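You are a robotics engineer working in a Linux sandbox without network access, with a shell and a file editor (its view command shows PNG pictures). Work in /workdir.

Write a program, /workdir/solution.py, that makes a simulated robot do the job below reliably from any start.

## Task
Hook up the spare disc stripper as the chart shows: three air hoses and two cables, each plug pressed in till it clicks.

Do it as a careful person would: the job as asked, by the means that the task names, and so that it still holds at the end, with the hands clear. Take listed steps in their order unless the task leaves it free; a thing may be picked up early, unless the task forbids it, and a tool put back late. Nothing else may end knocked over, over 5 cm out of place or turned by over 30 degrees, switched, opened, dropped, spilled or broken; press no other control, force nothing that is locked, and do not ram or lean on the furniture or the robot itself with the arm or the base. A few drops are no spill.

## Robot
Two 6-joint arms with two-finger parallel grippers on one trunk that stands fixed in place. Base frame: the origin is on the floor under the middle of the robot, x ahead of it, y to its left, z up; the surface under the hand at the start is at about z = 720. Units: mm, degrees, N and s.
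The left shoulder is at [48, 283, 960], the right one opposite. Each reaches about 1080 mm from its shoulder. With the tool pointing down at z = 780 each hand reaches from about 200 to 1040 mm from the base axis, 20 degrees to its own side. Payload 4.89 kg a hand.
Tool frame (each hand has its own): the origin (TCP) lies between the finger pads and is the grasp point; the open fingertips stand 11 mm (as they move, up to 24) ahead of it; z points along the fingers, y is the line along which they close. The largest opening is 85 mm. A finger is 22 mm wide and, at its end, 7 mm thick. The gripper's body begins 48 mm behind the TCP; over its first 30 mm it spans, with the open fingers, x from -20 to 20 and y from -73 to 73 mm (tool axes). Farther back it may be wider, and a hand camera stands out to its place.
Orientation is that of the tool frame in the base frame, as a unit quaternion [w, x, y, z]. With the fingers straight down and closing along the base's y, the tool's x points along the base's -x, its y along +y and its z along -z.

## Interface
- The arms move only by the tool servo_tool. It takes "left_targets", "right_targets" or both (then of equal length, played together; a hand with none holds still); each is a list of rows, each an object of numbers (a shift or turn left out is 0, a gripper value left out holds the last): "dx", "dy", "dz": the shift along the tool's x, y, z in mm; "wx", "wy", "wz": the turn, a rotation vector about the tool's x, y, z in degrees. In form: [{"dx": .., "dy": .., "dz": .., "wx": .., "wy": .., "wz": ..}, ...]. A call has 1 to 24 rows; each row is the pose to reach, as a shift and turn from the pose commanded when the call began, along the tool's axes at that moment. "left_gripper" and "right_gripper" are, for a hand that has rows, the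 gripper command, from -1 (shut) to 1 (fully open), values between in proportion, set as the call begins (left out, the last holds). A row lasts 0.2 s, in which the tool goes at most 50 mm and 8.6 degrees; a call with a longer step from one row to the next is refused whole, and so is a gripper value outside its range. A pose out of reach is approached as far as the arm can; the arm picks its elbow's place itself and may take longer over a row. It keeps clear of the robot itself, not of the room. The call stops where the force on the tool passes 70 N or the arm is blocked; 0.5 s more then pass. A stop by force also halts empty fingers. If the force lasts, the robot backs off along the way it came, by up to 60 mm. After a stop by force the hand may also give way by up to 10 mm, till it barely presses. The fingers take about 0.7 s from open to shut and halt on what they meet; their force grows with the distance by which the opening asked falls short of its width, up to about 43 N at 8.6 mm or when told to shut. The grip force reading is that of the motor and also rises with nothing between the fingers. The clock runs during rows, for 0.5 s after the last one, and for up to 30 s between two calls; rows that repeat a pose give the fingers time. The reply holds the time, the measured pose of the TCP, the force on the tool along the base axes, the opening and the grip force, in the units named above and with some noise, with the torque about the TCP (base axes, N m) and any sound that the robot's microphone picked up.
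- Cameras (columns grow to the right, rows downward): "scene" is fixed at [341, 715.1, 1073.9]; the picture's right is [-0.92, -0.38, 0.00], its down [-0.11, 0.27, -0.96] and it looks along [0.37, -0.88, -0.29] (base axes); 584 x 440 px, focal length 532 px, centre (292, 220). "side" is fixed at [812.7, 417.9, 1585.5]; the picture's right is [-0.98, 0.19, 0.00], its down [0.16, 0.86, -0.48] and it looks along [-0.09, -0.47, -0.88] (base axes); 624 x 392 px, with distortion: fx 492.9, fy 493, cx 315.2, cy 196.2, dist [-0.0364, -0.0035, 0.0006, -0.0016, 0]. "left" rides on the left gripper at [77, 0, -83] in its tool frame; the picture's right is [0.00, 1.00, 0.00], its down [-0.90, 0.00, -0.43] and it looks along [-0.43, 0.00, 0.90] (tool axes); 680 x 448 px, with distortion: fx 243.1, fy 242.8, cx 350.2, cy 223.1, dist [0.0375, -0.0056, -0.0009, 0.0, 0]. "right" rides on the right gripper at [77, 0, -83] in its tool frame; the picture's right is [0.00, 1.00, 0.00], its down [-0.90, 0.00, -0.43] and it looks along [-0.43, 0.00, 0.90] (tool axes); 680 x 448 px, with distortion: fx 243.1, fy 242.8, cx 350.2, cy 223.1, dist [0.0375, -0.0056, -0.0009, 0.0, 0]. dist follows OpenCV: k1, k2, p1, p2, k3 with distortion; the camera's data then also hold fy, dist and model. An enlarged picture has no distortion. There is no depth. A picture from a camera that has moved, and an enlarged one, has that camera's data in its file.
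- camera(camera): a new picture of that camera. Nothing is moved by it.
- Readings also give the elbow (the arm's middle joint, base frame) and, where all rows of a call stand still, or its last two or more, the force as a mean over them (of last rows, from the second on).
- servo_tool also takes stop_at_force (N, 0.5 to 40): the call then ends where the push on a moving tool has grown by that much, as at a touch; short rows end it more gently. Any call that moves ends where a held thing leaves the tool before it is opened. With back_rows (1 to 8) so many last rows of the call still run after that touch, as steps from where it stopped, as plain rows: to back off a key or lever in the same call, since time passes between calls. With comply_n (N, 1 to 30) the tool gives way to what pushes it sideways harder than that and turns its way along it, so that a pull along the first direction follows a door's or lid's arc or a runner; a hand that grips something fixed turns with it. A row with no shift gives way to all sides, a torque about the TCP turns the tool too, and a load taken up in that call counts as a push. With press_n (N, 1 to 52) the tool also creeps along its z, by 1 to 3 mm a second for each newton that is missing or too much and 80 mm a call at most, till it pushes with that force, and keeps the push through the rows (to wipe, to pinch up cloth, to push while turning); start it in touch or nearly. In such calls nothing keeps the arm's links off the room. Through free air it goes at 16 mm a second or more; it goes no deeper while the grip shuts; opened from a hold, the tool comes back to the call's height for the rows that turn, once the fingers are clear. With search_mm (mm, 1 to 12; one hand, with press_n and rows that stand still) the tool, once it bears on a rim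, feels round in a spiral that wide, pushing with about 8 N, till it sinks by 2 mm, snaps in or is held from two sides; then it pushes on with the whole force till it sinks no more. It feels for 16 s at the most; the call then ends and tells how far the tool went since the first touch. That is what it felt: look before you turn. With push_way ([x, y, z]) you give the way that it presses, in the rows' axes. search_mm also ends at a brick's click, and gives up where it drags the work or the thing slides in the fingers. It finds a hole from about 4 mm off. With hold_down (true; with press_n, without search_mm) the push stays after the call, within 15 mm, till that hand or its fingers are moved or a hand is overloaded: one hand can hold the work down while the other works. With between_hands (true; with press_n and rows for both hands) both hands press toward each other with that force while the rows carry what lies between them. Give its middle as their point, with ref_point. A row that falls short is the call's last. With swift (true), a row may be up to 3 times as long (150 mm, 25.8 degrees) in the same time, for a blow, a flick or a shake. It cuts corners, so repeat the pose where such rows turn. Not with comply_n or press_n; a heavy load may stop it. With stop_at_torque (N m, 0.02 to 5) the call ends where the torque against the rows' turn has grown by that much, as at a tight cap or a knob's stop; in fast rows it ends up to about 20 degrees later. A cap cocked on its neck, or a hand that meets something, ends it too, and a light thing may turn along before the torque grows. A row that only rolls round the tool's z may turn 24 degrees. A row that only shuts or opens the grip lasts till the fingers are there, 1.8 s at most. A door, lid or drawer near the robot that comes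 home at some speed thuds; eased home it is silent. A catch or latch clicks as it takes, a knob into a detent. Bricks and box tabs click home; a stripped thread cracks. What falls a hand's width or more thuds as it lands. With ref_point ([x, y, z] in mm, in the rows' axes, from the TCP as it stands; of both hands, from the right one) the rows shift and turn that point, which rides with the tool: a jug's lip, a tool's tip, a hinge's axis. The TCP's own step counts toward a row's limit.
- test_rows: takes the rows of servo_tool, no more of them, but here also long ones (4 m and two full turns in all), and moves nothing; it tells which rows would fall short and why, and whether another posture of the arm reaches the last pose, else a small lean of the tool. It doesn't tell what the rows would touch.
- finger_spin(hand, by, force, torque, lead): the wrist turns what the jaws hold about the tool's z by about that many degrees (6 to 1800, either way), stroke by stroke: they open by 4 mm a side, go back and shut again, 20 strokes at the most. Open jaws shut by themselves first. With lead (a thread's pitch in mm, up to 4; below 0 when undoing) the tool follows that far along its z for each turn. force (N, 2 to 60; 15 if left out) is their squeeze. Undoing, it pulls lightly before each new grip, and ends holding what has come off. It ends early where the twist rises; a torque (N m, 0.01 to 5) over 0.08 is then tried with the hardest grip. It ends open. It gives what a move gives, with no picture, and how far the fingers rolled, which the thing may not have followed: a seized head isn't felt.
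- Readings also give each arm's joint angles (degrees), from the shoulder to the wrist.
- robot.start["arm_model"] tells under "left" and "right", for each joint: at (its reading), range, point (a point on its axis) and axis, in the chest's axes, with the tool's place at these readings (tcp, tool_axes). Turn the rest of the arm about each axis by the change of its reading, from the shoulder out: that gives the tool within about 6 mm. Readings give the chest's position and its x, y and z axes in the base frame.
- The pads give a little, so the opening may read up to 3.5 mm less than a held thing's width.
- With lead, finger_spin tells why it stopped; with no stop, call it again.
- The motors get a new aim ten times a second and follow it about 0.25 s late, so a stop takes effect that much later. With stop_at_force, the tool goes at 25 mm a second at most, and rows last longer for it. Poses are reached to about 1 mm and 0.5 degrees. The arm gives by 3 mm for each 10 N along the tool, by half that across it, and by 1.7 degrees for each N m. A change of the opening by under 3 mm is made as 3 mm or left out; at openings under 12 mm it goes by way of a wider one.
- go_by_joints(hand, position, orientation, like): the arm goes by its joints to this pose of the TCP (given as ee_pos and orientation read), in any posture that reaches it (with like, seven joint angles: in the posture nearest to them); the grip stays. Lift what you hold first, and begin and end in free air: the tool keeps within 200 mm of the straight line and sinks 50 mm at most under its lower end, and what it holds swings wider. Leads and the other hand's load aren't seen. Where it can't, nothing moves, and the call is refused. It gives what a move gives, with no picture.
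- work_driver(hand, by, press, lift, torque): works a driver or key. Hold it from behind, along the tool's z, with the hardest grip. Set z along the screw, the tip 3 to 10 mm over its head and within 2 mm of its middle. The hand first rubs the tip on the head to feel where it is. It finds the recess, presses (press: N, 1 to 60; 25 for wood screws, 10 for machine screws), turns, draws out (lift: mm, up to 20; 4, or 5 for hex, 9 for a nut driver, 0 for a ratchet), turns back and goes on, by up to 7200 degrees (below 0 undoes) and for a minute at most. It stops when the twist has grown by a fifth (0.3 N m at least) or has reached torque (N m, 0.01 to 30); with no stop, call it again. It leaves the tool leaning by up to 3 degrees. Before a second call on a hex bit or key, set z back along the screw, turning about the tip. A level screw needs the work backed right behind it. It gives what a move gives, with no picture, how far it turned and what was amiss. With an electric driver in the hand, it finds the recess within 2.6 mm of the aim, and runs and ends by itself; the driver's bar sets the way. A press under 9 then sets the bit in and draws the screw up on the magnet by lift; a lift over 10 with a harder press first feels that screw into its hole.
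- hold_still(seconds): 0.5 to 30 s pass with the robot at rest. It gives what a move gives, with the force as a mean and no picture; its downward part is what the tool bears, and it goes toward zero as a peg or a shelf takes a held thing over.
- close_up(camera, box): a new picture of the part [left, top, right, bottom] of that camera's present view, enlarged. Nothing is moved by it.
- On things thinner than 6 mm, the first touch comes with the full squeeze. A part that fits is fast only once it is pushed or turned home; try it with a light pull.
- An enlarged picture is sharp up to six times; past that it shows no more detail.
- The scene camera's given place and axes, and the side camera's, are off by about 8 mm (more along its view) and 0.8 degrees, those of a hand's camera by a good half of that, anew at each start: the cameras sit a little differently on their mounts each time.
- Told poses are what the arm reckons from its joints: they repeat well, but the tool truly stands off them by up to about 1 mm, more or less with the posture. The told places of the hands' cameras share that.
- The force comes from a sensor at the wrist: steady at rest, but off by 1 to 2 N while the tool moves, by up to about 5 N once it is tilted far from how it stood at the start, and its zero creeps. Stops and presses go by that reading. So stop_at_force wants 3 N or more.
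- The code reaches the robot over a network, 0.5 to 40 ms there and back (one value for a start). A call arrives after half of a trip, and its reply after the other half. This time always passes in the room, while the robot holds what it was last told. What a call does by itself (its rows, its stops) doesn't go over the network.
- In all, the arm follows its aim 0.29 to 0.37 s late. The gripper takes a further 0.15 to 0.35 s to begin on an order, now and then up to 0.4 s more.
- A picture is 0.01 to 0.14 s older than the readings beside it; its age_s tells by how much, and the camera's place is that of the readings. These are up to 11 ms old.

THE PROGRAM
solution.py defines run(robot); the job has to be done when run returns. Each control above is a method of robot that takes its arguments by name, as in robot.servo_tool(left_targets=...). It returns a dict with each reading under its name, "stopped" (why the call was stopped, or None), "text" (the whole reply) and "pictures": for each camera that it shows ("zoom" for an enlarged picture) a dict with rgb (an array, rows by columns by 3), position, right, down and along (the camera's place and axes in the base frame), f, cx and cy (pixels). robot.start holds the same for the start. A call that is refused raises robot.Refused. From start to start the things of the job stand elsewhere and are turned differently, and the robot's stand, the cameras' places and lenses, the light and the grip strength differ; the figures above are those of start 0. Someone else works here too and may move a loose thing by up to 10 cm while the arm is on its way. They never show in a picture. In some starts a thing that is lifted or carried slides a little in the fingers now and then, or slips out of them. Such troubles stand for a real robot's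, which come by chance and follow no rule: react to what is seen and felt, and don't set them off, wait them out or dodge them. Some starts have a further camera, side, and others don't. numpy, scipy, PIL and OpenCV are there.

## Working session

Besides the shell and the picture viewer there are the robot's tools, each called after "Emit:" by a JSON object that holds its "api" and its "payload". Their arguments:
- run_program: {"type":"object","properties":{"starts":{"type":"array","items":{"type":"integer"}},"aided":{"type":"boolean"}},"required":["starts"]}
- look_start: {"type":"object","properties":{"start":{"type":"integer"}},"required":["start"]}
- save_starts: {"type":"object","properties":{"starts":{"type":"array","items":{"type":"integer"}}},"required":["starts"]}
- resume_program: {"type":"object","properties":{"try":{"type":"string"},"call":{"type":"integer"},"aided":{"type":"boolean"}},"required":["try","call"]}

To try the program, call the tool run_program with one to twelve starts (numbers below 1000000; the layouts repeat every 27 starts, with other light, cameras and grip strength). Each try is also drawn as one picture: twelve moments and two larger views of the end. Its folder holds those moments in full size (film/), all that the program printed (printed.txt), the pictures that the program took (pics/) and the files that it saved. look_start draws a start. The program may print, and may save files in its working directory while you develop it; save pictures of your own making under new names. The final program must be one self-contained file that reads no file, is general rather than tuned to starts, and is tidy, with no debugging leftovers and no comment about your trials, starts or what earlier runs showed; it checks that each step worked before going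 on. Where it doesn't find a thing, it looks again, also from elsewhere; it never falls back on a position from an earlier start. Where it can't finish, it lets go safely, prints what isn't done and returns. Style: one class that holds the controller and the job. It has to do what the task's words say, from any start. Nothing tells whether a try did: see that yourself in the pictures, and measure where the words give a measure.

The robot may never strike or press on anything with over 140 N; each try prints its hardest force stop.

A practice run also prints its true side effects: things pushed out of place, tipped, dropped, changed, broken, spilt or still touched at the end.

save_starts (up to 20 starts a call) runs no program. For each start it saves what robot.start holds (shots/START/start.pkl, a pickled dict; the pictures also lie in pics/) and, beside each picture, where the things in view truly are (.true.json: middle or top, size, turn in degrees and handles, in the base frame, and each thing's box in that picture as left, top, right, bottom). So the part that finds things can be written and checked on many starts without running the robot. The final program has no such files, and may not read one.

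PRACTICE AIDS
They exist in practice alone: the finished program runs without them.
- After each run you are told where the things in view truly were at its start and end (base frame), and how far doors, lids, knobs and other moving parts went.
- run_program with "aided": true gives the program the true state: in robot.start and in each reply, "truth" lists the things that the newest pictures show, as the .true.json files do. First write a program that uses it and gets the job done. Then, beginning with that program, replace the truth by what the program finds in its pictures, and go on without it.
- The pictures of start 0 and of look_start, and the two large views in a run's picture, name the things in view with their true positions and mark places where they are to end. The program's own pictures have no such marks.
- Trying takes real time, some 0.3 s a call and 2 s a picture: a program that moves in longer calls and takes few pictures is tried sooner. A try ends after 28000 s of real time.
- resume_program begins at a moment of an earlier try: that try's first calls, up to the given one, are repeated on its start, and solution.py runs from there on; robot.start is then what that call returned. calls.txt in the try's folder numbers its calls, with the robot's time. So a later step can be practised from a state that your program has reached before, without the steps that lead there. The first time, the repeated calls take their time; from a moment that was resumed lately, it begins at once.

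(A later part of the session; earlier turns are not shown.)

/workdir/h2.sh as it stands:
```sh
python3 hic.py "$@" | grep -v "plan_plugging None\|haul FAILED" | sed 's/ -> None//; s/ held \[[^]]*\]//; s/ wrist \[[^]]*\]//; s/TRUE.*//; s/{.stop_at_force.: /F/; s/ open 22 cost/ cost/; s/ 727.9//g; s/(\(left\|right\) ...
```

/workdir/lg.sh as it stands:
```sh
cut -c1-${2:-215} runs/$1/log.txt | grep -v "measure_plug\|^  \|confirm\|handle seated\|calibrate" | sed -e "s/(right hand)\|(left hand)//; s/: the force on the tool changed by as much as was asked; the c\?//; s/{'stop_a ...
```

Emit:
{"api": "run_program", "payload": {"starts": [129982,248250,789813,373327,383973,296166,297287,514608,557706,354623,956827,365047], "aided": true}}

```text
start 129982: the program ran to its end; ended at 720 s after 409 calls; force stops 0; side effects: none; picture: runs/067_start129982/film.png
truly, at the start (base frame, mm): blue hose middle [587.0, 29.0, 723.0]; blue hose plug middle [581.0, 199.0, 728.0], turned 2.0 degrees; blue hose plug middle [593.0, -141.0, 728.0], turned -178.0 degrees; red hose middle [805.0, -87.0, 723.0]; red hose plug middle [776.0, 95.0, 728.0], turned -172.0 degrees; red hose plug middle [838.0, -269.0, 728.0], turned 9.0 degrees; green hose middle [807.0, 34.0, 724.0]; green hose plug middle [825.0, 217.0, 728.0], turned 173.0 degrees; green hose plug middle [778.0, -146.0, 728.0], turned -26.0 degrees; grey cable middle [884.0, -88.0, 723.0]; grey cable plug middle [872.0, 107.0, 728.0], turned -175.0 degrees; grey cable plug middle [896.0, -282.0, 728.0], turned -171.0 degrees; yellow cable middle [913.0, -18.0, 723.0]; yellow cable plug middle [909.0, 137.0, 728.0], turned -176.0 degrees; yellow cable plug middle [917.0, -173.0, 728.0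], turned -8.0 degrees
truly, at the end (base frame, mm): blue hose middle [667.0, 139.0, 773.0]; blue hose plug middle [698.0, 124.0, 763.0], turned 2.0 degrees; blue hose plug middle [676.0, 200.0, 757.0], turned -177.0 degrees; red hose middle [731.0, 21.0, 771.0]; red hose plug middle [698.0, 82.0, 763.0], turned -42.0 degrees; red hose plug middle [698.0, -82.0, 765.0], turned -164.0 degrees; green hose middle [736.0, -33.0, 790.0]; green hose plug middle [698.0, 40.0, 763.0], turned 157.0 degrees; green hose plug middle [698.0, -128.0, 765.0], turned -9.0 degrees; grey cable middle [730.0, -100.0, 840.0]; grey cable plug middle [698.0, -4.0, 763.0], turned 18.0 degrees; grey cable plug middle [698.0, -202.0, 761.0], turned -179.0 degrees; yellow cable middle [673.0, -255.0, 813.0]; yellow cable plug middle [698.0, -315.0, 790.0], turned -1.0 degrees; yellow cable plug middle [698.0, -248.0, 761.0], turned -46.0 degrees
All ten plugs are home.

start 248250: the program ran to its end; ended at 724 s after 420 calls; force stops 0; side effects: none; picture: runs/067_start248250/film.png
truly, at the start (base frame, mm): blue hose middle [593.0, 116.0, 723.0]; blue hose plug middle [586.0, 286.0, 728.0], turned 2.0 degrees; blue hose plug middle [596.0, -54.0, 728.0], turned -180.0 degrees; red hose middle [745.0, -3.0, 726.0]; red hose plug middle [609.0, 12.0, 733.0], turned 116.0 degrees; red hose plug middle [782.0, -156.0, 728.0], turned -178.0 degrees; green hose middle [795.0, 134.0, 723.0]; green hose plug middle [800.0, 319.0, 728.0], turned -179.0 degrees; green hose plug middle [781.0, -50.0, 728.0], turned -13.0 degrees; grey cable middle [910.0, 11.0, 723.0]; grey cable plug middle [863.0, 201.0, 728.0], turned -165.0 degrees; grey cable plug middle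 [956.0, -178.0, 728.0], turned -161.0 degrees; yellow cable middle [951.0, 161.0, 723.0]; yellow cable plug middle [949.0, 316.0, 728.0], turned -177.0 degrees; yellow cable plug middle [953.0, 6.0, 728.0], turned -8.0 degrees
truly, at the end (base frame, mm): blue hose middle [732.0, 251.0, 785.0]; blue hose plug middle [698.0, 224.0, 763.0], turned 15.0 degrees; blue hose plug middle [676.0, 300.0, 757.0], turned -152.0 degrees; red hose middle [730.0, 117.0, 769.0]; red hose plug middle [698.0, 182.0, 763.0], turned -133.0 degrees; red hose plug middle [698.0, 18.0, 765.0], turned -77.0 degrees; green hose middle [743.0, 56.0, 784.0]; green hose plug middle [698.0, 140.0, 763.0], turned 6.0 degrees; green hose plug middle [698.0, -28.0, 765.0], turned -129.0 degrees; grey cable middle [715.0, -11.0, 856.0]; grey cable plug middle [698.0, 96.0, 763.0], turned 0.0 degrees; grey cable plug middle [698.0, -102.0, 761.0], turned -164.0 degrees; yellow cable middle [712.0, -180.0, 861.0]; yellow cable plug middle [698.0, -148.0, 761.0], turned -64.0 degrees; yellow cable plug middle [698.0, -215.0, 790.0], turned 179.0 degrees
All ten plugs are home.

start 789813: the program ran to its end; ended at 667 s after 389 calls; force stops 0; side effects: none; picture: runs/067_start789813/film.png
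truly, at the start (base frame, mm): blue hose middle [592.0, 68.0, 723.0]; blue hose plug middle [602.0, 238.0, 728.0], turned -4.0 degrees; blue hose plug middle [581.0, -102.0, 728.0], turned 177.0 degrees; red hose middle [791.0, 99.0, 723.0]; red hose plug middle [783.0, 284.0, 728.0], turned -177.0 degrees; red hose plug middle [799.0, -86.0, 728.0], turned -23.0 degrees; green hose middle [826.0, 194.0, 723.0]; green hose plug middle [869.0, 374.0, 728.0], turned 167.0 degrees; green hose plug middle [785.0, 14.0, 728.0], turned -24.0 degrees; grey cable middle [917.0, 30.0, 726.0]; grey cable plug middle [991.0, 209.0, 728.0], turned 155.0 degrees; grey cable plug middle [881.0, -161.0, 728.0], turned -8.0 degrees; yellow cable middle [923.0, 135.0, 724.0]; yellow cable plug middle [902.0, 288.0, 728.0], turned -173.0 degrees; yellow cable plug middle [961.0, -15.0, 728.0], turned 15.0 degrees
truly, at the end (base frame, mm): blue hose middle [722.0, 252.0, 781.0]; blue hose plug middle [676.0, 300.0, 757.0], turned -46.0 degrees; blue hose plug middle [698.0, 224.0, 763.0], turned 177.0 degrees; red hose middle [732.0, 118.0, 770.0]; red hose plug middle [698.0, 182.0, 763.0], turned -17.0 degrees; red hose plug middle [698.0, 18.0, 765.0], turned 172.0 degrees; green hose middle [724.0, 33.0, 790.0]; green hose plug middle [698.0, -28.0, 765.0], turned 132.0 degrees; green hose plug middle [698.0, 140.0, 763.0], turned 104.0 degrees; grey cable middle [713.0, -11.0, 857.0]; grey cable plug middle [698.0, 96.0, 763.0], turned -50.0 degrees; grey cable plug middle [698.0, -102.0, 761.0], turned -141.0 degrees; yellow cable middle [719.0, -181.0, 856.0]; yellow cable plug middle [698.0, -148.0, 761.0], turned -86.0 degrees; yellow cable plug middle [698.0, -215.0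, 790.0], turned -178.0 degrees
All ten plugs are home.

start 373327: the program ran to its end; ended at 597 s after 364 calls; force stops 0; side effects: none; picture: runs/067_start373327/film.png
truly, at the start (base frame, mm): blue hose middle [581.0, 28.0, 723.0]; blue hose plug middle [588.0, 197.0, 728.0], turned -3.0 degrees; blue hose plug middle [573.0, -142.0, 728.0], turned 178.0 degrees; red hose middle [789.0, 21.0, 723.0]; red hose plug middle [784.0, 206.0, 728.0], turned -178.0 degrees; red hose plug middle [794.0, -164.0, 728.0], turned 0.0 degrees; green hose middle [844.0, 57.0, 723.0]; green hose plug middle [827.0, 241.0, 728.0], turned -174.0 degrees; green hose plug middle [865.0, -126.0, 728.0], turned 3.0 degrees; grey cable middle [857.0, -132.0, 723.0]; grey cable plug middle [893.0, 60.0, 728.0], turned 171.0 degrees; grey cable plug middle [820.0, -323.0, 728.0], turned 174.0 degrees; yellow cable middle [937.0, 92.0, 723.0]; yellow cable plug middle [936.0, 247.0, 728.0], turned -178.0 degrees; yellow cable plug middle [938.0, -63.0, 728.0], turned -9.0 degrees
truly, at the end (base frame, mm): blue hose middle [665.0, 193.0, 773.0]; blue hose plug middle [698.0, 174.0, 763.0], turned 13.0 degrees; blue hose plug middle [676.0, 250.0, 757.0], turned 164.0 degrees; red hose middle [745.0, 45.0, 786.0]; red hose plug middle [698.0, 132.0, 763.0], turned -2.0 degrees; red hose plug middle [698.0, -32.0, 765.0], turned -167.0 degrees; green hose middle [747.0, 6.0, 787.0]; green hose plug middle [698.0, 90.0, 763.0], turned 12.0 degrees; green hose plug middle [698.0, -78.0, 765.0], turned -166.0 degrees; grey cable middle [718.0, -57.0, 855.0]; grey cable plug middle [698.0, 46.0, 763.0], turned 14.0 degrees; grey cable plug middle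 [698.0, -152.0, 761.0], turned -178.0 degrees; yellow cable middle [677.0, -204.0, 811.0]; yellow cable plug middle [698.0, -265.0, 790.0], turned 0.0 degrees; yellow cable plug middle [698.0, -198.0, 761.0], turned -96.0 degrees
All ten plugs are home.

start 383973: the program ran to its end; ended at 653 s after 388 calls; force stops 0; side effects: none; picture: runs/067_start383973/film.png
truly, at the start (base frame, mm): blue hose middle [581.0, -160.0, 723.0]; blue hose plug middle [579.0, 10.0, 728.0], turned 0.0 degrees; blue hose plug middle [583.0, -330.0, 728.0], turned -179.0 degrees; red hose middle [802.0, -51.0, 725.0]; red hose plug middle [812.0, 133.0, 728.0], turned 176.0 degrees; red hose plug middle [789.0, -235.0, 728.0], turned -10.0 degrees; green hose middle [785.0, 31.0, 723.0]; green hose plug middle [812.0, 206.0, 728.0], turned 156.0 degrees; green hose plug middle [775.0, -149.0, 728.0], turned -10.0 degrees; grey cable middle [842.0, -137.0, 724.0]; grey cable plug middle [884.0, 53.0, 728.0], turned -24.0 degrees; grey cable plug middle [799.0, -327.0, 728.0], turned 168.0 degrees; yellow cable middle [886.0, -26.0, 723.0]; yellow cable plug middle [858.0, 126.0, 728.0], turned -164.0 degrees; yellow cable plug middle [914.0, -179.0, 728.0], turned -161.0 degrees
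truly, at the end (base frame, mm): blue hose middle [666.0, 93.0, 773.0]; blue hose plug middle [698.0, 74.0, 763.0], turned 1.0 degrees; blue hose plug middle [676.0, 150.0, 757.0], turned 165.0 degrees; red hose middle [740.0, -61.0, 778.0]; red hose plug middle [698.0, 32.0, 763.0], turned -16.0 degrees; red hose plug middle [698.0, -132.0, 765.0], turned -177.0 degrees; green hose middle [680.0, -77.0, 792.0]; green hose plug middle [698.0, -178.0, 765.0], turned -5.0 degrees; green hose plug middle [698.0, -10.0, 763.0], turned 136.0 degrees; grey cable middle [723.0, -156.0, 854.0]; grey cable plug middle [698.0, -54.0, 763.0], turned 18.0 degrees; grey cable plug middle [698.0, -252.0, 761.0], turned -176.0 degrees; yellow cable middle [677.0, -303.0, 812.0]; yellow cable plug middle [698.0, -365.0, 790.0], turned -6.0 degrees; yellow cable plug middle [698.0, -298.0, 761.0], turned -85.0 degrees
All ten plugs are home.

start 296166: the program ran to its end; ended at 765 s after 463 calls; force stops 0; side effects: none; picture: runs/067_start296166/film.png
truly, at the start (base frame, mm): blue hose middle [575.0, 120.0, 723.0]; blue hose plug middle [549.0, 288.0, 728.0], turned 8.0 degrees; blue hose plug middle [601.0, -48.0, 728.0], turned -171.0 degrees; red hose middle [790.0, -10.0, 723.0]; red hose plug middle [785.0, 175.0, 728.0], turned -178.0 degrees; red hose plug middle [796.0, -195.0, 728.0], turned 0.0 degrees; green hose middle [851.0, 56.0, 723.0]; green hose plug middle [863.0, 237.0, 728.0], turned -179.0 degrees; green hose plug middle [852.0, -127.0, 728.0], turned 180.0 degrees; grey cable middle [900.0, -75.0, 728.0]; grey cable plug middle [904.0, 120.0, 728.0], turned -175.0 degrees; grey cable plug middle [867.0, -267.0, 728.0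], turned -19.0 degrees; yellow cable middle [940.0, 12.0, 723.0]; yellow cable plug middle [963.0, 165.0, 728.0], turned 174.0 degrees; yellow cable plug middle [916.0, -141.0, 728.0], turned -61.0 degrees
truly, at the end (base frame, mm): blue hose middle [672.0, 204.0, 779.0]; blue hose plug middle [698.0, 174.0, 763.0], turned 13.0 degrees; blue hose plug middle [676.0, 250.0, 757.0], turned 165.0 degrees; red hose middle [745.0, 41.0, 786.0]; red hose plug middle [698.0, 132.0, 763.0], turned -17.0 degrees; red hose plug middle [698.0, -32.0, 765.0], turned 178.0 degrees; green hose middle [747.0, -2.0, 790.0]; green hose plug middle [698.0, 90.0, 763.0], turned -15.0 degrees; green hose plug middle [698.0, -78.0, 765.0], turned 170.0 degrees; grey cable middle [710.0, -55.0, 858.0]; grey cable plug middle [698.0, 46.0, 763.0], turned -109.0 degrees; grey cable plug middle [698.0, -152.0, 761.0], turned -104.0 degrees; yellow cable middle [711.0, -228.0, 861.0]; yellow cable plug middle [698.0, -198.0, 761.0], turned -92.0 degrees; yellow cable plug middle [698.0, -265.0, 791.0], turned -177.0 degrees
All ten plugs are home.

start 297287: the program ran to its end; ended at 522 s after 331 calls; force stops 0; side effects: none; picture: runs/067_start297287/film.png
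truly, at the start (base frame, mm): blue hose middle [585.0, 60.0, 723.0]; blue hose plug middle [573.0, 229.0, 728.0], turned 3.0 degrees; blue hose plug middle [595.0, -110.0, 728.0], turned -176.0 degrees; red hose middle [814.0, -99.0, 723.0]; red hose plug middle [780.0, 84.0, 728.0], turned 17.0 degrees; red hose plug middle [827.0, -283.0, 728.0], turned -176.0 degrees; green hose middle [822.0, 59.0, 723.0]; green hose plug middle [788.0, 241.0, 728.0], turned -169.0 degrees; green hose plug middle [854.0, -123.0, 728.0], turned -165.0 degrees; grey cable middle [882.0, -85.0, 723.0]; grey cable plug middle [883.0, 110.0, 728.0], turned -178.0 degrees; grey cable plug middle [881.0, -280.0, 728.0], turned -176.0 degrees; yellow cable middle [927.0, 92.0, 723.0]; yellow cable plug middle [946.0, 246.0, 728.0], turned 175.0 degrees; yellow cable plug middle [909.0, -62.0, 728.0], turned -16.0 degrees
truly, at the end (base frame, mm): blue hose middle [684.0, 172.0, 781.0]; blue hose plug middle [698.0, 174.0, 763.0], turned 1.0 degrees; blue hose plug middle [676.0, 250.0, 757.0], turned -165.0 degrees; red hose middle [738.0, 26.0, 792.0]; red hose plug middle [698.0, 132.0, 763.0], turned -45.0 degrees; red hose plug middle [698.0, -32.0, 765.0], turned 165.0 degrees; green hose middle [747.0, 5.0, 789.0]; green hose plug middle [698.0, 90.0, 763.0], turned 16.0 degrees; green hose plug middle [698.0, -78.0, 765.0], turned -178.0 degrees; grey cable middle [724.0, -55.0, 852.0]; grey cable plug middle [698.0, 46.0, 763.0], turned 36.0 degrees; grey cable plug middle [698.0, -152.0, 761.0], turned 179.0 degrees; yellow cable middle [712.0, -229.0, 861.0]; yellow cable plug middle [698.0, -198.0, 761.0], turned -26.0 degrees; yellow cable plug middle [698.0, -265.0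, 790.0], turned -179.0 degrees
All ten plugs are home.

start 514608: the program ran to its end; ended at 675 s after 387 calls; force stops 0; side effects: none; picture: runs/067_start514608/film.png
truly, at the start (base frame, mm): blue hose middle [569.0, 37.0, 723.0]; blue hose plug middle [563.0, 207.0, 728.0], turned 1.0 degrees; blue hose plug middle [574.0, -133.0, 728.0], turned -178.0 degrees; red hose middle [825.0, -82.0, 723.0]; red hose plug middle [851.0, 101.0, 728.0], turned -16.0 degrees; red hose plug middle [798.0, -264.0, 728.0], turned 172.0 degrees; green hose middle [847.0, 39.0, 723.0]; green hose plug middle [850.0, 224.0, 728.0], turned 180.0 degrees; green hose plug middle [844.0, -146.0, 728.0], turned -179.0 degrees; grey cable middle [864.0, -80.0, 723.0]; grey cable plug middle [891.0, 113.0, 728.0], turned 174.0 degrees; grey cable plug middle [837.0, -273.0, 728.0], turned 176.0 degrees; yellow cable middle [931.0, -66.0, 723.0]; yellow cable plug middle [929.0, 89.0, 728.0], turned -177.0 degrees; yellow cable plug middle [933.0, -221.0, 728.0], turned -8.0 degrees
truly, at the end (base frame, mm): blue hose middle [715.0, 202.0, 785.0]; blue hose plug middle [698.0, 174.0, 763.0], turned 2.0 degrees; blue hose plug middle [676.0, 250.0, 757.0], turned 77.0 degrees; red hose middle [736.0, 27.0, 783.0]; red hose plug middle [698.0, 132.0, 763.0], turned -14.0 degrees; red hose plug middle [698.0, -32.0, 765.0], turned 163.0 degrees; green hose middle [744.0, -5.0, 791.0]; green hose plug middle [698.0, 90.0, 763.0], turned -30.0 degrees; green hose plug middle [698.0, -78.0, 765.0], turned -165.0 degrees; grey cable middle [718.0, -57.0, 855.0]; grey cable plug middle [698.0, 46.0, 763.0], turned 15.0 degrees; grey cable plug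 middle [698.0, -152.0, 761.0], turned 180.0 degrees; yellow cable middle [711.0, -226.0, 861.0]; yellow cable plug middle [698.0, -198.0, 761.0], turned -5.0 degrees; yellow cable plug middle [698.0, -265.0, 790.0], turned -120.0 degrees
All ten plugs are home.

start 557706: the program ran to its end; ended at 708 s after 417 calls; force stops 0; side effects: none; picture: runs/067_start557706/film.png
truly, at the start (base frame, mm): blue hose middle [567.0, -44.0, 723.0]; blue hose plug middle [576.0, 126.0, 728.0], turned -3.0 degrees; blue hose plug middle [557.0, -213.0, 728.0], turned 177.0 degrees; red hose middle [798.0, -19.0, 724.0]; red hose plug middle [806.0, 165.0, 728.0], turned 175.0 degrees; red hose plug middle [796.0, -203.0, 728.0], turned -2.0 degrees; green hose middle [828.0, 50.0, 723.0]; green hose plug middle [843.0, 232.0, 728.0], turned 176.0 degrees; green hose plug middle [777.0, -119.0, 728.0], turned -18.0 degrees; grey cable middle [875.0, 24.0, 723.0]; grey cable plug middle [885.0, 219.0, 728.0], turned 179.0 degrees; grey cable plug middle [865.0, -171.0, 728.0], turned -178.0 degrees; yellow cable middle [930.0, 8.0, 723.0]; yellow cable plug middle [931.0, 163.0, 728.0], turned -178.0 degrees; yellow cable plug middle [930.0, -147.0, 728.0], turned -9.0 degrees
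truly, at the end (base frame, mm): blue hose middle [665.0, 195.0, 770.0]; blue hose plug middle [698.0, 174.0, 763.0], turned 2.0 degrees; blue hose plug middle [676.0, 250.0, 757.0], turned 165.0 degrees; red hose middle [743.0, 40.0, 787.0]; red hose plug middle [698.0, 132.0, 763.0], turned -33.0 degrees; red hose plug middle [698.0, -32.0, 765.0], turned -165.0 degrees; green hose middle [746.0, 2.0, 788.0]; green hose plug middle [698.0, 90.0, 763.0], turned 2.0 degrees; green hose plug middle [698.0, -78.0, 765.0], turned 164.0 degrees; grey cable middle [717.0, -57.0, 855.0]; grey cable plug middle [698.0, 46.0, 763.0], turned 16.0 degrees; grey cable plug middle [698.0, -152.0, 761.0], turned 179.0 degrees; yellow cable middle [719.0, -231.0, 856.0]; yellow cable plug middle [698.0, -198.0, 761.0], turned -81.0 degrees; yellow cable plug middle [698.0, -265.0, 790.0], turned -179.0 degrees
All ten plugs are home.

start 354623: the program ran to its end; ended at 700 s after 395 calls; force stops 0; side effects: none; picture: runs/067_start354623/film.png
truly, at the start (base frame, mm): blue hose middle [566.0, 41.0, 723.0]; blue hose plug middle [551.0, 211.0, 728.0], turned 5.0 degrees; blue hose plug middle [581.0, -128.0, 728.0], turned -175.0 degrees; red hose middle [805.0, -4.0, 724.0]; red hose plug middle [809.0, 175.0, 728.0], turned 172.0 degrees; red hose plug middle [809.0, -186.0, 728.0], turned -4.0 degrees; green hose middle [801.0, 73.0, 724.0]; green hose plug middle [801.0, 247.0, 728.0], turned -13.0 degrees; green hose plug middle [782.0, -92.0, 728.0], turned 161.0 degrees; grey cable middle [917.0, -71.0, 723.0]; grey cable plug middle [868.0, 118.0, 728.0], turned -164.0 degrees; grey cable plug middle [964.0, -260.0, 728.0], turned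 -161.0 degrees; yellow cable middle [903.0, 116.0, 723.0]; yellow cable plug middle [891.0, 271.0, 728.0], turned -173.0 degrees; yellow cable plug middle [916.0, -38.0, 728.0], turned -5.0 degrees
truly, at the end (base frame, mm): blue hose middle [730.0, 213.0, 786.0]; blue hose plug middle [698.0, 174.0, 763.0], turned 2.0 degrees; blue hose plug middle [676.0, 250.0, 757.0], turned 140.0 degrees; red hose middle [689.0, 59.0, 795.0]; red hose plug middle [698.0, 132.0, 763.0], turned -14.0 degrees; red hose plug middle [698.0, -32.0, 765.0], turned 165.0 degrees; green hose middle [717.0, 8.0, 786.0]; green hose plug middle [698.0, -78.0, 765.0], turned -5.0 degrees; green hose plug middle [698.0, 90.0, 763.0], turned -104.0 degrees; grey cable middle [718.0, -64.0, 853.0]; grey cable plug middle [698.0, 46.0, 763.0], turned -11.0 degrees; grey cable plug middle [698.0, -152.0, 761.0], turned 165.0 degrees; yellow cable middle [719.0, -232.0, 857.0]; yellow cable plug middle [698.0, -198.0, 761.0], turned -80.0 degrees; yellow cable plug middle [698.0, -265.0, 790.0], turned -179.0 degrees
All ten plugs are home.

start 956827: the program ran to its end; ended at 660 s after 390 calls; force stops 0; side effects: none; picture: runs/067_start956827/film.png
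truly, at the start (base frame, mm): blue hose middle [575.0, -48.0, 723.0]; blue hose plug middle [581.0, 122.0, 728.0], turned -2.0 degrees; blue hose plug middle [569.0, -218.0, 728.0], turned 178.0 degrees; red hose middle [779.0, -172.0, 732.0]; red hose plug middle [678.0, -30.0, 762.0], turned 54.0 degrees; red hose plug middle [797.0, -348.0, 728.0], turned 178.0 degrees; green hose middle [783.0, 22.0, 723.0]; green hose plug middle [788.0, 207.0, 728.0], turned -179.0 degrees; green hose plug middle [818.0, -159.0, 728.0], turned 24.0 degrees; grey cable middle [852.0, -203.0, 723.0]; grey cable plug middle [865.0, -8.0, 728.0], turned 178.0 degrees; grey cable plug middle [838.0, -398.0, 728.0], turned -179.0 degrees; yellow cable middle [922.0, -124.0, 723.0]; yellow cable plug middle [930.0, 31.0, 728.0], turned 179.0 degrees; yellow cable plug middle [913.0, -279.0, 728.0], turned -12.0 degrees
truly, at the end (base frame, mm): blue hose middle [666.0, 93.0, 773.0]; blue hose plug middle [698.0, 74.0, 763.0], turned 5.0 degrees; blue hose plug middle [676.0, 150.0, 757.0], turned 165.0 degrees; red hose middle [735.0, -58.0, 777.0]; red hose plug middle [698.0, 32.0, 763.0], turned -15.0 degrees; red hose plug middle [698.0, -132.0, 765.0], turned 166.0 degrees; green hose middle [746.0, -103.0, 791.0]; green hose plug middle [698.0, -10.0, 763.0], turned -15.0 degrees; green hose plug middle [698.0, -178.0, 765.0], turned -165.0 degrees; grey cable middle [717.0, -155.0, 855.0]; grey cable plug middle [698.0, -54.0, 763.0], turned 39.0 degrees; grey cable plug middle [698.0, -252.0, 761.0], turned 180.0 degrees; yellow cable middle [720.0, -332.0, 856.0]; yellow cable plug middle [698.0, -298.0, 761.0], turned -74.0 degrees; yellow cable plug middle [698.0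, -365.0, 790.0], turned 179.0 degrees
All ten plugs are home.

start 365047: the program ran to its end; ended at 769 s after 446 calls; force stops 0; side effects: none; picture: runs/067_start365047/film.png
truly, at the start (base frame, mm): blue hose middle [598.0, 3.0, 723.0]; blue hose plug middle [592.0, 173.0, 728.0], turned 2.0 degrees; blue hose plug middle [604.0, -167.0, 728.0], turned -178.0 degrees; red hose middle [815.0, -96.0, 723.0]; red hose plug middle [796.0, 87.0, 728.0], turned -174.0 degrees; red hose plug middle [834.0, -280.0, 728.0], turned -173.0 degrees; green hose middle [842.0, 89.0, 723.0]; green hose plug middle [869.0, 270.0, 728.0], turned -12.0 degrees; green hose plug middle [782.0, -80.0, 728.0], turned 160.0 degrees; grey cable middle [846.0, 9.0, 724.0]; grey cable plug middle [807.0, 199.0, 728.0], turned -170.0 degrees; grey cable plug middle [862.0, -181.0, 728.0], turned -8.0 degrees; yellow cable middle [929.0, -58.0, 723.0]; yellow cable plug middle [941.0, 97.0, 728.0], turned 178.0 degrees; yellow cable plug middle [918.0, -213.0, 728.0], turned -13.0 degrees
truly, at the end (base frame, mm): blue hose middle [667.0, 195.0, 773.0]; blue hose plug middle [698.0, 174.0, 763.0], turned 3.0 degrees; blue hose plug middle [676.0, 250.0, 757.0], turned -166.0 degrees; red hose middle [737.0, 58.0, 771.0]; red hose plug middle [698.0, 132.0, 763.0], turned -56.0 degrees; red hose plug middle [698.0, -32.0, 765.0], turned 178.0 degrees; green hose middle [736.0, 21.0, 785.0]; green hose plug middle [698.0, -78.0, 765.0], turned -14.0 degrees; green hose plug middle [698.0, 90.0, 763.0], turned -133.0 degrees; grey cable middle [675.0, -20.0, 801.0]; grey cable plug middle [698.0, -152.0, 761.0], turned 135.0 degrees; grey cable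 plug middle [698.0, 46.0, 763.0], turned 132.0 degrees; yellow cable middle [709.0, -234.0, 862.0]; yellow cable plug middle [698.0, -198.0, 761.0], turned -6.0 degrees; yellow cable plug middle [697.0, -265.0, 790.0], turned -163.0 degrees
All ten plugs are home.
```

```bash
cd /workdir; cp -r src src_067; cat runs/067*/log.txt | grep " grip 17" | awk '{print $6, ($8>2?"F":"-")}' | sort | uniq -c | tr '\n' ';'; grep -h -A2 " grip 12.5" runs/067*/log.txt | cut -c1-110;  sh h2.sh $(ls runs | grep ^067) | grep -v "find_plugs\|plan_shifting\|plan_drawing\|press_n"
```

```text
     10 16.3 -;      5 16.4 -;      2 16.5 -;     31 16.7 -;     38 16.8 -;     16 17.1 -;     20 17.2 -;     16 17.3 -;      9 17.5 -;      7 17.6 -;      7 17.7 -;== 067_start129982
[571 c324] plan_plugging right [ 843 -155] h-101 -> EYE lean 53 cost 67 
[582 c327] pick False open 21 
[643 c363] plan_plugging right [ 782 -379 733] h177 e-48 -> IN lean 45 cost 22 
[652 c366] pick False open 22 
[720 c409] END [] real 976
== 067_start248250
[265 c150] insert False off [-1 -4 4] 
[276 c155] sweep ((-22 0) (28 0)) 
[724 c420] END [] real 1040
== 067_start296166
[86 c80] plan_tugging left [524 161 736. ] h165 e-27 lean 90 open 28 cost 51 
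[412 c253] servo left F6} [882 124 758] [-1 -1 1] open 22 row 5 F; the c []
[401 c248] plan_plugging left [889. 143] h69 -> B lean 45 cost 48 
[413 c254] pick False open 22 
[435 c267] servo left F6} [885 132 757] [-0 0 0] open 21 row 5 F; the c []
[437 c268] pick False open 21 
[450 c279] plan_tugging left [878 113 727] h61 e3 lean 90 open 28 cost 35 
[756 c455] measure_standing yellow [ 698 -265 781] 1 
[766 c463] END [] real 1015
== 067_start297287
[522 c331] END [] real 710
== 067_start354623
[491 c273] insert False off [ 0 -2. 15] 
[502 c278] sweep ((-22 0) (28 0)) 
[610 c340] insert False off [0 0 2. ] 
[622 c345] sweep ((-22 0) (28 0)) 
[700 c395] END [] real 1019
== 067_start365047
[73 c52] plan_plugging right [537 -41] h-144 -> AIR lean 45 cost 55 
[81 c55] pick False open 22 
[448 c267] plan_plugging left [900 83.] h37 -> B lean 45 cost 58 
[457 c270] pick False open 22 
[769 c446] END [] real 1054
== 067_start373327
[71 c47] insert False off [-2 -0 4] 
[82 c52] sweep ((-22 0) (28 0)) 
[241 c145] servo left F6} [813 203 751] [0 0 3] open 22 row 6 F; the c []
[322 c193] servo right F6} [863 -91 749] [-0 3 1] open 22 row 6 F; the []
[504 c303] servo left F6} [908 251 756] [0 0 1] open 22 row 5 F; the c []
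[597 c364] END [] real 849
== 067_start383973
[653 c388] END [] real 875
== 067_start514608
[675 c387] END [] real 947
== 067_start557706
[708 c417] END [] real 900
== 067_start789813
[297 c177] plan_tugging left [772 335 728. ] h98 e2 lean 90 open 28 cost 28 
[308 c180] servo left F9} [774 323 749] [-0 -0 2] open 28 row 14 F; the []
[666 c389] END [] real 816
== 067_start956827
[352 c207] servo left {} [777 44 870] [1 0 -1] open 0 row 9 : the held thing left the tool []
[354 c207] carry FAILED 
[660 c390] END [] real 978
```

```bash
cd /workdir && sh lg.sh 067_start296166 210 | awk '/c18\]/,/c118\]/' | grep -v resting | cut -c1-200; sh lg.sh 067_start296166 210 | tail -22 | cut -c1-200; grep -c pop runs/067_start296166/log.txt
```

```text
[22 c18] find_chart [1007.8 15.7 720.1 0.1] 
[22 c18] reseat ({},) 
[28 c24] find_plugs blue 2 ['[600.2 -48.2 727.9] h-81 e0' '[547.4 287.7 727.9] h99 e0'] TRUE [([549 288 728] 8 90) ([601 -48 728] -171 90)] 
[28 c24] plan_plugging left [547.4 287.7 727.9] h99 e0 -> P held [ 1.7 0. 27.5] lean 45 wrist [0 0 1] open 22 cost 2 
[42 c31] grip 17 reads 16.8 force 0.2 
[45 c33] pick True open 15.1 
[45 c34] look_in_hand [ 2. -1. 27.5] lean 45.8 open 15.1 base [546.3 288.3 772.7] tilt 90.6 TRUE [([547 288 772] 10 90) ([512 379 544] -156 43)] 
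[52 c37] look_in_hand [ 1.9 -0.7 27.7] lean 46.9 open 15.1 base [697.9 173.5 794.9] tilt 1.1 TRUE [([698 174 795] 12 0) ([484 174 669] -142 13)] 
[60 c42] servo left {} [678 174 782.6] [1.5 -3 11.9] open 15.1 None ['heard: snap']
[63 c43] insert True off [-0.2 -0. -0.6] 
[86 c80] find_plugs blue 1 [] TRUE [([698 174 763] 13 1) ([491 169 654] -155 1)] 
[86 c80] plan_plugging None 
[86 c80] plan_shifting None 
[86 c80] plan_tugging left [524.7 161.6 736. ] h165 e-27 -> None held [11.5 0. 12. ] lean 90 wrist [-0.43 0.12 0.89] open 28 cost 51 
[126 c91] lay_down done 
[126 c91] tug done 
[129 c96] find_plugs blue 1 ['[603.5 -54.4 727.9] h-47 e0'] TRUE [([698 174 763] 13 0) ([604 -54 729] -138 93)] 
[129 c96] plan_plugging right [603.5 -54.4 727.9] h-47 e0 -> AIR held [ 1.7 0. 27.5] lean 45 wrist [0 0 1] open 22 cost 18 
[129 c96] plan_shifting left [603.5 -54.4 727.9] h-47 e0 -> None held [-11.1 0. 23.2] lean -75 wrist [0 0 1] open 22 cost 56 
[142 c103] grip 17 reads 17.7 force 0.1 
[146 c105] pick True open 15.1 
[146 c106] look_in_hand [-10.3 -1.2 21.8] lean -77.7 open 15.1 base [602. -54.6 774.4] tilt 92.7 TRUE [([698 174 763] 13 0) ([603 -55 774] -139 93)] 
[175 c112] lay_down done 
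[178 c116] find_plugs blue 1 ['[657.1 356.1 727.9] h101 e-13'] TRUE [([698 174 763] 13 0) ([659 356 729] 47 76)] 
[178 c116] plan_plugging left [657.1 356.1 727.9] h101 e-13 -> AIR held [ 1.7 0. 27.5] lean 45 wrist [-0.04 0.22 0.97] open 22 cost 11 
[191 c123] grip 17 reads 17.1 force 0.1 
[194 c125] pick True open 15.1 
[194 c126] look_in_hand [ 2.7 -0.5 27. ] lean 43.8 open 15.1 base [655.1 365.9 773.5] tilt 75.8 TRUE [([698 174 763] 13 0) ([656 366 773] 54 75)] 
[202 c129] look_in_hand [ 2.6 -0.6 27.1] lean 44.5 open 15.1 base [675.3 249.7 789.3] tilt 0.3 TRUE [([698 174 763] 13 0) ([676 250 789] 165 1)] 
[209 c134] servo left {} [658.3 250.2 777.6] [2.2 -1 12.6] open 15.1 None ['heard: snap']
[212 c135] insert True off [ 0.4 0.2 -0.4] 
[222 c143] find_plugs red 2 ['[784.2 174.1 727.9] h92 e0' '[ 795.6 -195.7 727.9] h-88 e0'] TRUE [([785 175 728] -178 90) ([796 -195 728] 0 90)] 
[222 c143] plan_plugging right [ 795.6 -195.7 727.9] h-88 e0 -> SHUT held [ 1.7 0. 27.5] lean 45 wrist [0 0 1] open 22 cost 11 
[235 c150] grip 17 reads 16.5 force 0 
[238 c152] pick True open 15.7 
[238 c153] look_in_hand [ 2.1 0.1 26.8] lean 45.9 open 15.7 base [ 795.2 -195.4 773.4] tilt 90.9 TRUE [([781 168 728] -168 90) ([795 -195 773] -177 90)] 
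[246 c156] look_in_hand [ 2.4 -0.1 26.7] lean 46.8 open 15.7 base [698.1 -32.4 797.4] tilt 0.5 TRUE [([868 186 728] 166 90) ([699 -32 798] 179 1)] 
[253 c161] servo right {} [679.7 -32.4 784.6] [0.2 -0.1 15.2] open 15.7 None ['heard: snap']
[257 c162] insert True off [ 0.1 0. -0.3] 
[266 c170] find_plugs red 1 ['[865.8 189.9 727.9] h71 e0'] TRUE [([867 190 728] 160 90) ([698 -32 765] 178 0)] 
[266 c170] plan_plugging left [865.8 189.9 727.9] h71 e0 -> A held [ 1.7 0. 27.5] lean 45 wrist [0 0 1] open 22 cost 28 
[280 c177] grip 17 reads 17.7 force 0.7 
[283 c179] pick True open 15.1 
[283 c180] look_in_hand [ 1.8 -1. 29.5] lean 45.9 open 15.1 base [865.6 192.2 771.8] tilt 90.9 TRUE [([866 192 772] 162 90) ([698 -32 765] 178 0)] 
[291 c183] look_in_hand [ 1.6 -1. 30.1] lean 46.9 open 15.1 base [697.9 131.3 793.9] tilt 0.8 TRUE [([698 131 794] -18 1) ([698 -32 765] 178 0)] 
[298 c188] servo left {} [676.7 132.1 783.9] [1 -2.9 13.7] open 15.1 None ['heard: snap']
[301 c189] insert True off [ 0.3 -0.1 -0.8] 
[311 c198] find_plugs green 2 ['[ 777.9 -120.9 727.9] h-107 e0' '[922.5 221.4 727.9] h67 e0'] TRUE [([923 222 728] -25 90) ([777 -121 728] 165 90)] 
[311 c198] plan_plugging left [922.5 221.4 727.9] h67 e0 -> B held [ 1.7 0. 27.5] lean 45 wrist [0 0 1] open 22 cost 12 
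[311 c198] plan_drawing left [922.5 221.4 727.9] h67 e0 -> None held [11.6 0. 17.5] lean 90 wrist [0 0 1] open 22 cost 8 aim [897.2 451.3 728. ] 
[328 c205] grip 17 reads 16.8 force 0.1 
[331 c207] pick True open 15.1 
[331 c208] look_in_hand [11.8 -0.8 17.7] lean 89.9 open 15.1 base [922.4 221.2 772.6] tilt 89.5 TRUE [([923 221 772] -22 90) ([776 -115 728] 160 90)] 
[351 c213] lay_down done 
[355 c219] find_plugs green 2 ['[833.3 66.6 727.9] h-101 e0' '[947.4 418. 727.9] h73 e0'] TRUE [([949 418 728] 168 90) ([834 65 728] -13 90)] 
[355 c219] plan_plugging left [833.3 66.6 727.9] h-101 e0 -> OPEN held [ 1.7 0. 27.5] lean 45 wrist [0 0 1] open 22 cost 18 
[370 c228] grip 17 reads 16.8 force 0.1 
[373 c230] pick True open 15.1 
[373 c231] look_in_hand [ 0.7 0. 25.6] lean 44.9 open 15.1 base [822.6 68.9 772.7] tilt 90 TRUE [([985 399 728] -40 90) ([823 69 772] 163 90)] 
[381 c234] look_in_hand [ 0.3 -0.9 25.2] lean 46.3 open 15.1 base [697.8 -79.4 797.7] tilt 1.3 TRUE [([871 122 728] -142 90) ([698 -79 798] 172 0)] 
[388 c239] servo left {} [680 -77.8 781.7] [0.5 -2.9 12.6] open 15.1 None ['heard: snap']
[392 c240] insert True off [ 0.4 0. -0.7] 
[401 c248] find_plugs green 1 ['[889. 143.2 727.9] h69 e0'] TRUE [([890 143 728] -22 90) ([698 -78 765] 170 1)] 
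[401 c248] plan_plugging left [889. 143.2 727.9] h69 e0 -> B held [ 1.7 0. 27.5] lean 45 wrist [0 0 1] open 22 cost 48 
[412 c253] servo left F6 [882.3 124.1 758.1] [-1.2 -1.9 1.5] open 22.3 stopped in row 5 []
[413 c254] pick False open 22.3 
[424 c262] find_plugs green 1 ['[889. 143.2 727.9] h69 e0'] TRUE [([890 143 728] -22 90) ([698 -78 765] 170 1)] 
[424 c262] plan_plugging None 
[424 c262] plan_shifting left [889. 143.2 727.9] h69 e0 -> None held [11.6 0. 17.5] lean 90 wrist [0 0 1] open 22 cost 135 
[435 c267] servo left F6 [885.8 132.9 757.6] [-0.3 0.2 0.2] open 21.5 stopped in row 5 []
[437 c268] pick False open 21.5 
[447 c276] find_plugs green 1 ['[889. 143.1 727.9] h69 e0'] TRUE [([890 143 728] -22 90) ([698 -78 765] 170 1)] 
[447 c276] plan_plugging None 
[447 c276] plan_shifting None 
[450 c279] plan_tugging left [878.3 113.4 727.7] h61 e3 -> None held [11.6 0. 23.2] lean 90 wrist [-0.02 -0.04 1] open 28 cost 35 
[481 c289] lay_down done 
[481 c289] tug done 
[485 c294] find_plugs green 1 ['[831.6 146.5 727.9] h68 e0'] TRUE [([832 147 728] 158 90) ([698 -78 765] 170 1)] 
[485 c294] plan_plugging left [831.6 146.5 727.9] h68 e0 -> B held [ 1.7 0. 27.5] lean 45 wrist [0 0 1] open 22 cost -1 
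[499 c301] grip 17 reads 16.8 force 0.1 
[502 c303] pick True open 15.1 
[502 c304] look_in_hand [ 1.9 -0.7 28.3] lean 45.8 open 15.1 base [830.7 147.9 772.8] tilt 90.7 TRUE [([832 147 773] 158 90) ([698 -78 765] 170 1)] 
[510 c307] look_in_hand [ 1.6 -0.8 28.3] lean 46.5 open 15.1 base [698.3 89.7 795.1] tilt 0.8 TRUE [([699 90 795] -15 1) ([698 -78 765] 170 1)] 
[517 c312] servo left {} [677.6 90.2 783.2] [2 -3 13.2] open 15.1 None ['heard: snap']
[520 c313] insert True off [-0.2 0.1 -0.2] 
[530 c322] find_plugs grey 2 ['[ 867.4 -267.2 727.9] h-109 e0' '[904.3 119.4 727.9] h94 e0'] TRUE [([905 120 728] -176 90) ([868 -267 728] -19 90)] 
[530 c322] plan_plugging right [904.3 119.4 727.9] h94 e0 -> COIL held [ 0.3 0. 28.9] lean 45 wrist [-0.09 -0.01 1] open 22 cost 27 
[544 c329] grip 17 reads 17.1 force 0 
[548 c331] pick True open 15.1 
[548 c332] look_in_hand [ 0.6 -0.5 29.5] lean 45.6 open 15.1 base [900.3 119.5 772.7] tilt 90.5 TRUE [([900 120 773] -175 90) ([869 -263 728] -13 90)] 
[555 c335] look_in_hand [ 1.4 -0.3 30. ] lean 46 open 15.1 base [697.4 45. 794.4] tilt 0.4 TRUE [([698 45 795] -110 0) ([864 -179 730] 19 76)] 
[562 c340] servo right {} [676.7 45.4 784.1] [1.2 1.4 14.7] open 15.1 None ['heard: snap']
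[565 c341] insert True off [-0.1 -0.2 -0.5] 
[575 c349] find_plugs grey 1 ['[ 878.5 -200.7 727.9] h-64 e0'] TRUE [([698 46 763] -109 0) ([879 -200 728] 25 88)] 
[575 c349] plan_plugging right [ 878.5 -200.7 727.9] h-64 e0 -> OUT held [ 1.7 0. 27.5] lean 45 wrist [0 0 1] open 22 cost -2 
[592 c356] grip 17 reads 16.8 force 0 
[595 c358] pick True open 15.1 
[595 c359] look_in_hand [ 1.5 0.2 27. ] lean 44 open 15.1 base [ 880.8 -198.8 773.3] tilt 89.1 TRUE [([698 46 763] -109 0) ([881 -199 773] 26 88)] 
[603 c362] look_in_hand [ 1.9 -0. 26.8] lean 43.8 open 15.1 base [ 698.8 -153.6 793.1] tilt 0.6 TRUE [([698 46 763] -109 0) ([699 -153 793] -104 0)] 
[610 c367] servo right {} [679.8 -152.9 781.2] [3.1 0.9 15.5] open 15.1 None ['heard: snap']
[614 c368] insert True off [-0.5 -0.1 -0.3] 
[623 c378] find_plugs yellow 2 ['[ 915.7 -141.3 727.9] h-99 e0' '[962.1 164.8 727.9] h81 e0'] TRUE [([963 165 728] 174 90) ([916 -141 728] -61 90)] 
[623 c378] plan_plugging None 
[623 c378] plan_shifting right [ 915.7 -141.3 727.9] h-99 e0 -> None held [11.6 0. 17.5] lean 90 wrist [0 0 1] open 22 cost 30 
[642 c385] grip 17 reads 16.8 force 0 
[645 c387] pick True open 15.1 
[645 c388] look_in_hand [12.1 -0. 16.6] lean 90.1 open 15.1 base [ 916.4 -142.4 773.4] tilt 90.3 TRUE [([964 162 728] -74 90) ([916 -142 773] -63 90)] 
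[660 c393] lay_down done 
[664 c400] find_plugs yellow 2 ['[ 818.2 -127.4 727.9] h-113 e0' '[968.5 143.2 727.9] h58 e0'] TRUE [([970 144 728] -43 90) ([818 -127 728] 169 90)] 
[664 c400] plan_plugging left [ 818.2 -127.4 727.9] h-113 e0 -> EYE held [ 1.7 0. 27.5] lean 45 wrist [0 0 1] open 22 cost 20 
[678 c407] grip 17 reads 17.1 force 0.1 
[682 c409] pick True open 15.7 
[682 c410] look_in_hand [-1. -0. 23.] lean 45.2 open 15.7 base [ 820.8 -122.3 773.2] tilt 90.1 TRUE [([968 148 728] -138 90) ([821 -122 772] -25 90)] 
[689 c413] look_in_hand [-2.2 -1. 23.2] lean 45.6 open 15.7 base [ 698.4 -266.3 822.9] tilt 0.8 TRUE [([818 -176 739] -146 38) ([699 -266 823] -177 1)] 
[696 c418] servo left {} [679.8 -265 805.1] [1.3 -1.7 15.4] open 15.7 None ['heard: snap']
[700 c419] insert True off [-0. -0.1 0.6] 
[710 c427] find_plugs yellow 1 ['[ 822.7 -178.8 733.6] h113 e-31'] TRUE [([823 -178 735] -158 59) ([698 -265 791] -177 1)] 
[710 c427] plan_plugging right [ 822.7 -178.8 733.6] h113 e-31 -> IN held [ 1.7 0. 27.5] lean 45 wrist [-0.2 0.47 0.86] open 22 cost -2 
[724 c434] grip 17 reads 16.5 force 0.1 
[728 c436] pick True open 15.7 
[728 c437] look_in_hand [ 2.6 -0.4 27.6] lean 44.9 open 15.7 base [ 812.7 -157.1 773.1] tilt 59.2 TRUE [([813 -157 773] -158 59) ([698 -265 791] -177 1)] 
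[735 c440] look_in_hand [ 3.5 -0.2 27.8] lean 44.8 open 15.7 base [ 699.1 -198. 792.7] tilt 0.2 TRUE [([699 -198 793] -92 0) ([698 -265 791] -177 1)] 
[742 c445] servo right {} [679.7 -198.5 783] [0.7 -0.2 15.9] open 15.7 None ['heard: snap']
[746 c446] insert True off [-0.9 -0.2 -0.1] 
[756 c451] measure_standing red [697.6 131.3 754.1] -0.5 
[756 c452] measure_standing blue [675.5 249.3 748.1] -0.8 
[756 c453] measure_standing green [697.7 89.3 754.1] -0.4 
[756 c454] measure_standing grey [697.7 45.3 754.1] -0.3 
[756 c455] measure_standing yellow [ 698.1 -265.7 781.1] 1.2 
[756 c456] measure_standing yellow [ 698. -198.7 752.1] -0.8 
[756 c457] measure_standing green [697.9 -78.7 756.1] -0.5 
[756 c458] measure_standing grey [ 698. -152.7 752.1] -0.9 
[756 c459] measure_standing blue [697.6 173.3 754.1] -0.4 
[756 c460] measure_standing red [697.8 -32.7 756.1] -0.9 
[760 c461] inspect {} ['A' 'AIR' 'B' 'COIL' 'EYE' 'IN' 'OPEN' 'OUT' 'P' 'SHUT'] 
[766 c463] END [] real 1015
[696 c418] servo left {} [679.8 -265 805.1] [1.3 -1.7 15.4] open 15.7 None ['heard: snap']
[700 c419] insert True off [-0. -0.1 0.6] 
[710 c427] find_plugs yellow 1 ['[ 822.7 -178.8 733.6] h113 e-31'] TRUE [([823 -178 735] -158 59) ([698 -265 791] -177 1)] 
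[710 c427] plan_plugging right [ 822.7 -178.8 733.6] h113 e-31 -> IN held [ 1.7 0. 27.5] lean 45 wrist [-0.2 0.47 0.86] open 22 cost -2 
[724 c434] grip 17 reads 16.5 force 0.1 
[728 c436] pick True open 15.7 
[728 c437] look_in_hand [ 2.6 -0.4 27.6] lean 44.9 open 15.7 base [ 812.7 -157.1 773.1] tilt 59.2 TRUE [([813 -157 773] -158 59) ([698 -265 791] -177 1)] 
[735 c440] look_in_hand [ 3.5 -0.2 27.8] lean 44.8 open 15.7 base [ 699.1 -198. 792.7] tilt 0.2 TRUE [([699 -198 793] -92 0) ([698 -265 791] -177 1)] 
[742 c445] servo right {} [679.7 -198.5 783] [0.7 -0.2 15.9] open 15.7 None ['heard: snap']
[746 c446] insert True off [-0.9 -0.2 -0.1] 
[756 c451] measure_standing red [697.6 131.3 754.1] -0.5 
[756 c452] measure_standing blue [675.5 249.3 748.1] -0.8 
[756 c453] measure_standing green [697.7 89.3 754.1] -0.4 
[756 c454] measure_standing grey [697.7 45.3 754.1] -0.3 
[756 c455] measure_standing yellow [ 698.1 -265.7 781.1] 1.2 
[756 c456] measure_standing yellow [ 698. -198.7 752.1] -0.8 
[756 c457] measure_standing green [697.9 -78.7 756.1] -0.5 
[756 c458] measure_standing grey [ 698. -152.7 752.1] -0.9 
[756 c459] measure_standing blue [697.6 173.3 754.1] -0.4 
[756 c460] measure_standing red [697.8 -32.7 756.1] -0.9 
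[760 c461] inspect {} ['A' 'AIR' 'B' 'COIL' 'EYE' 'IN' 'OPEN' 'OUT' 'P' 'SHUT'] 
[766 c463] END [] real 1015
0
```

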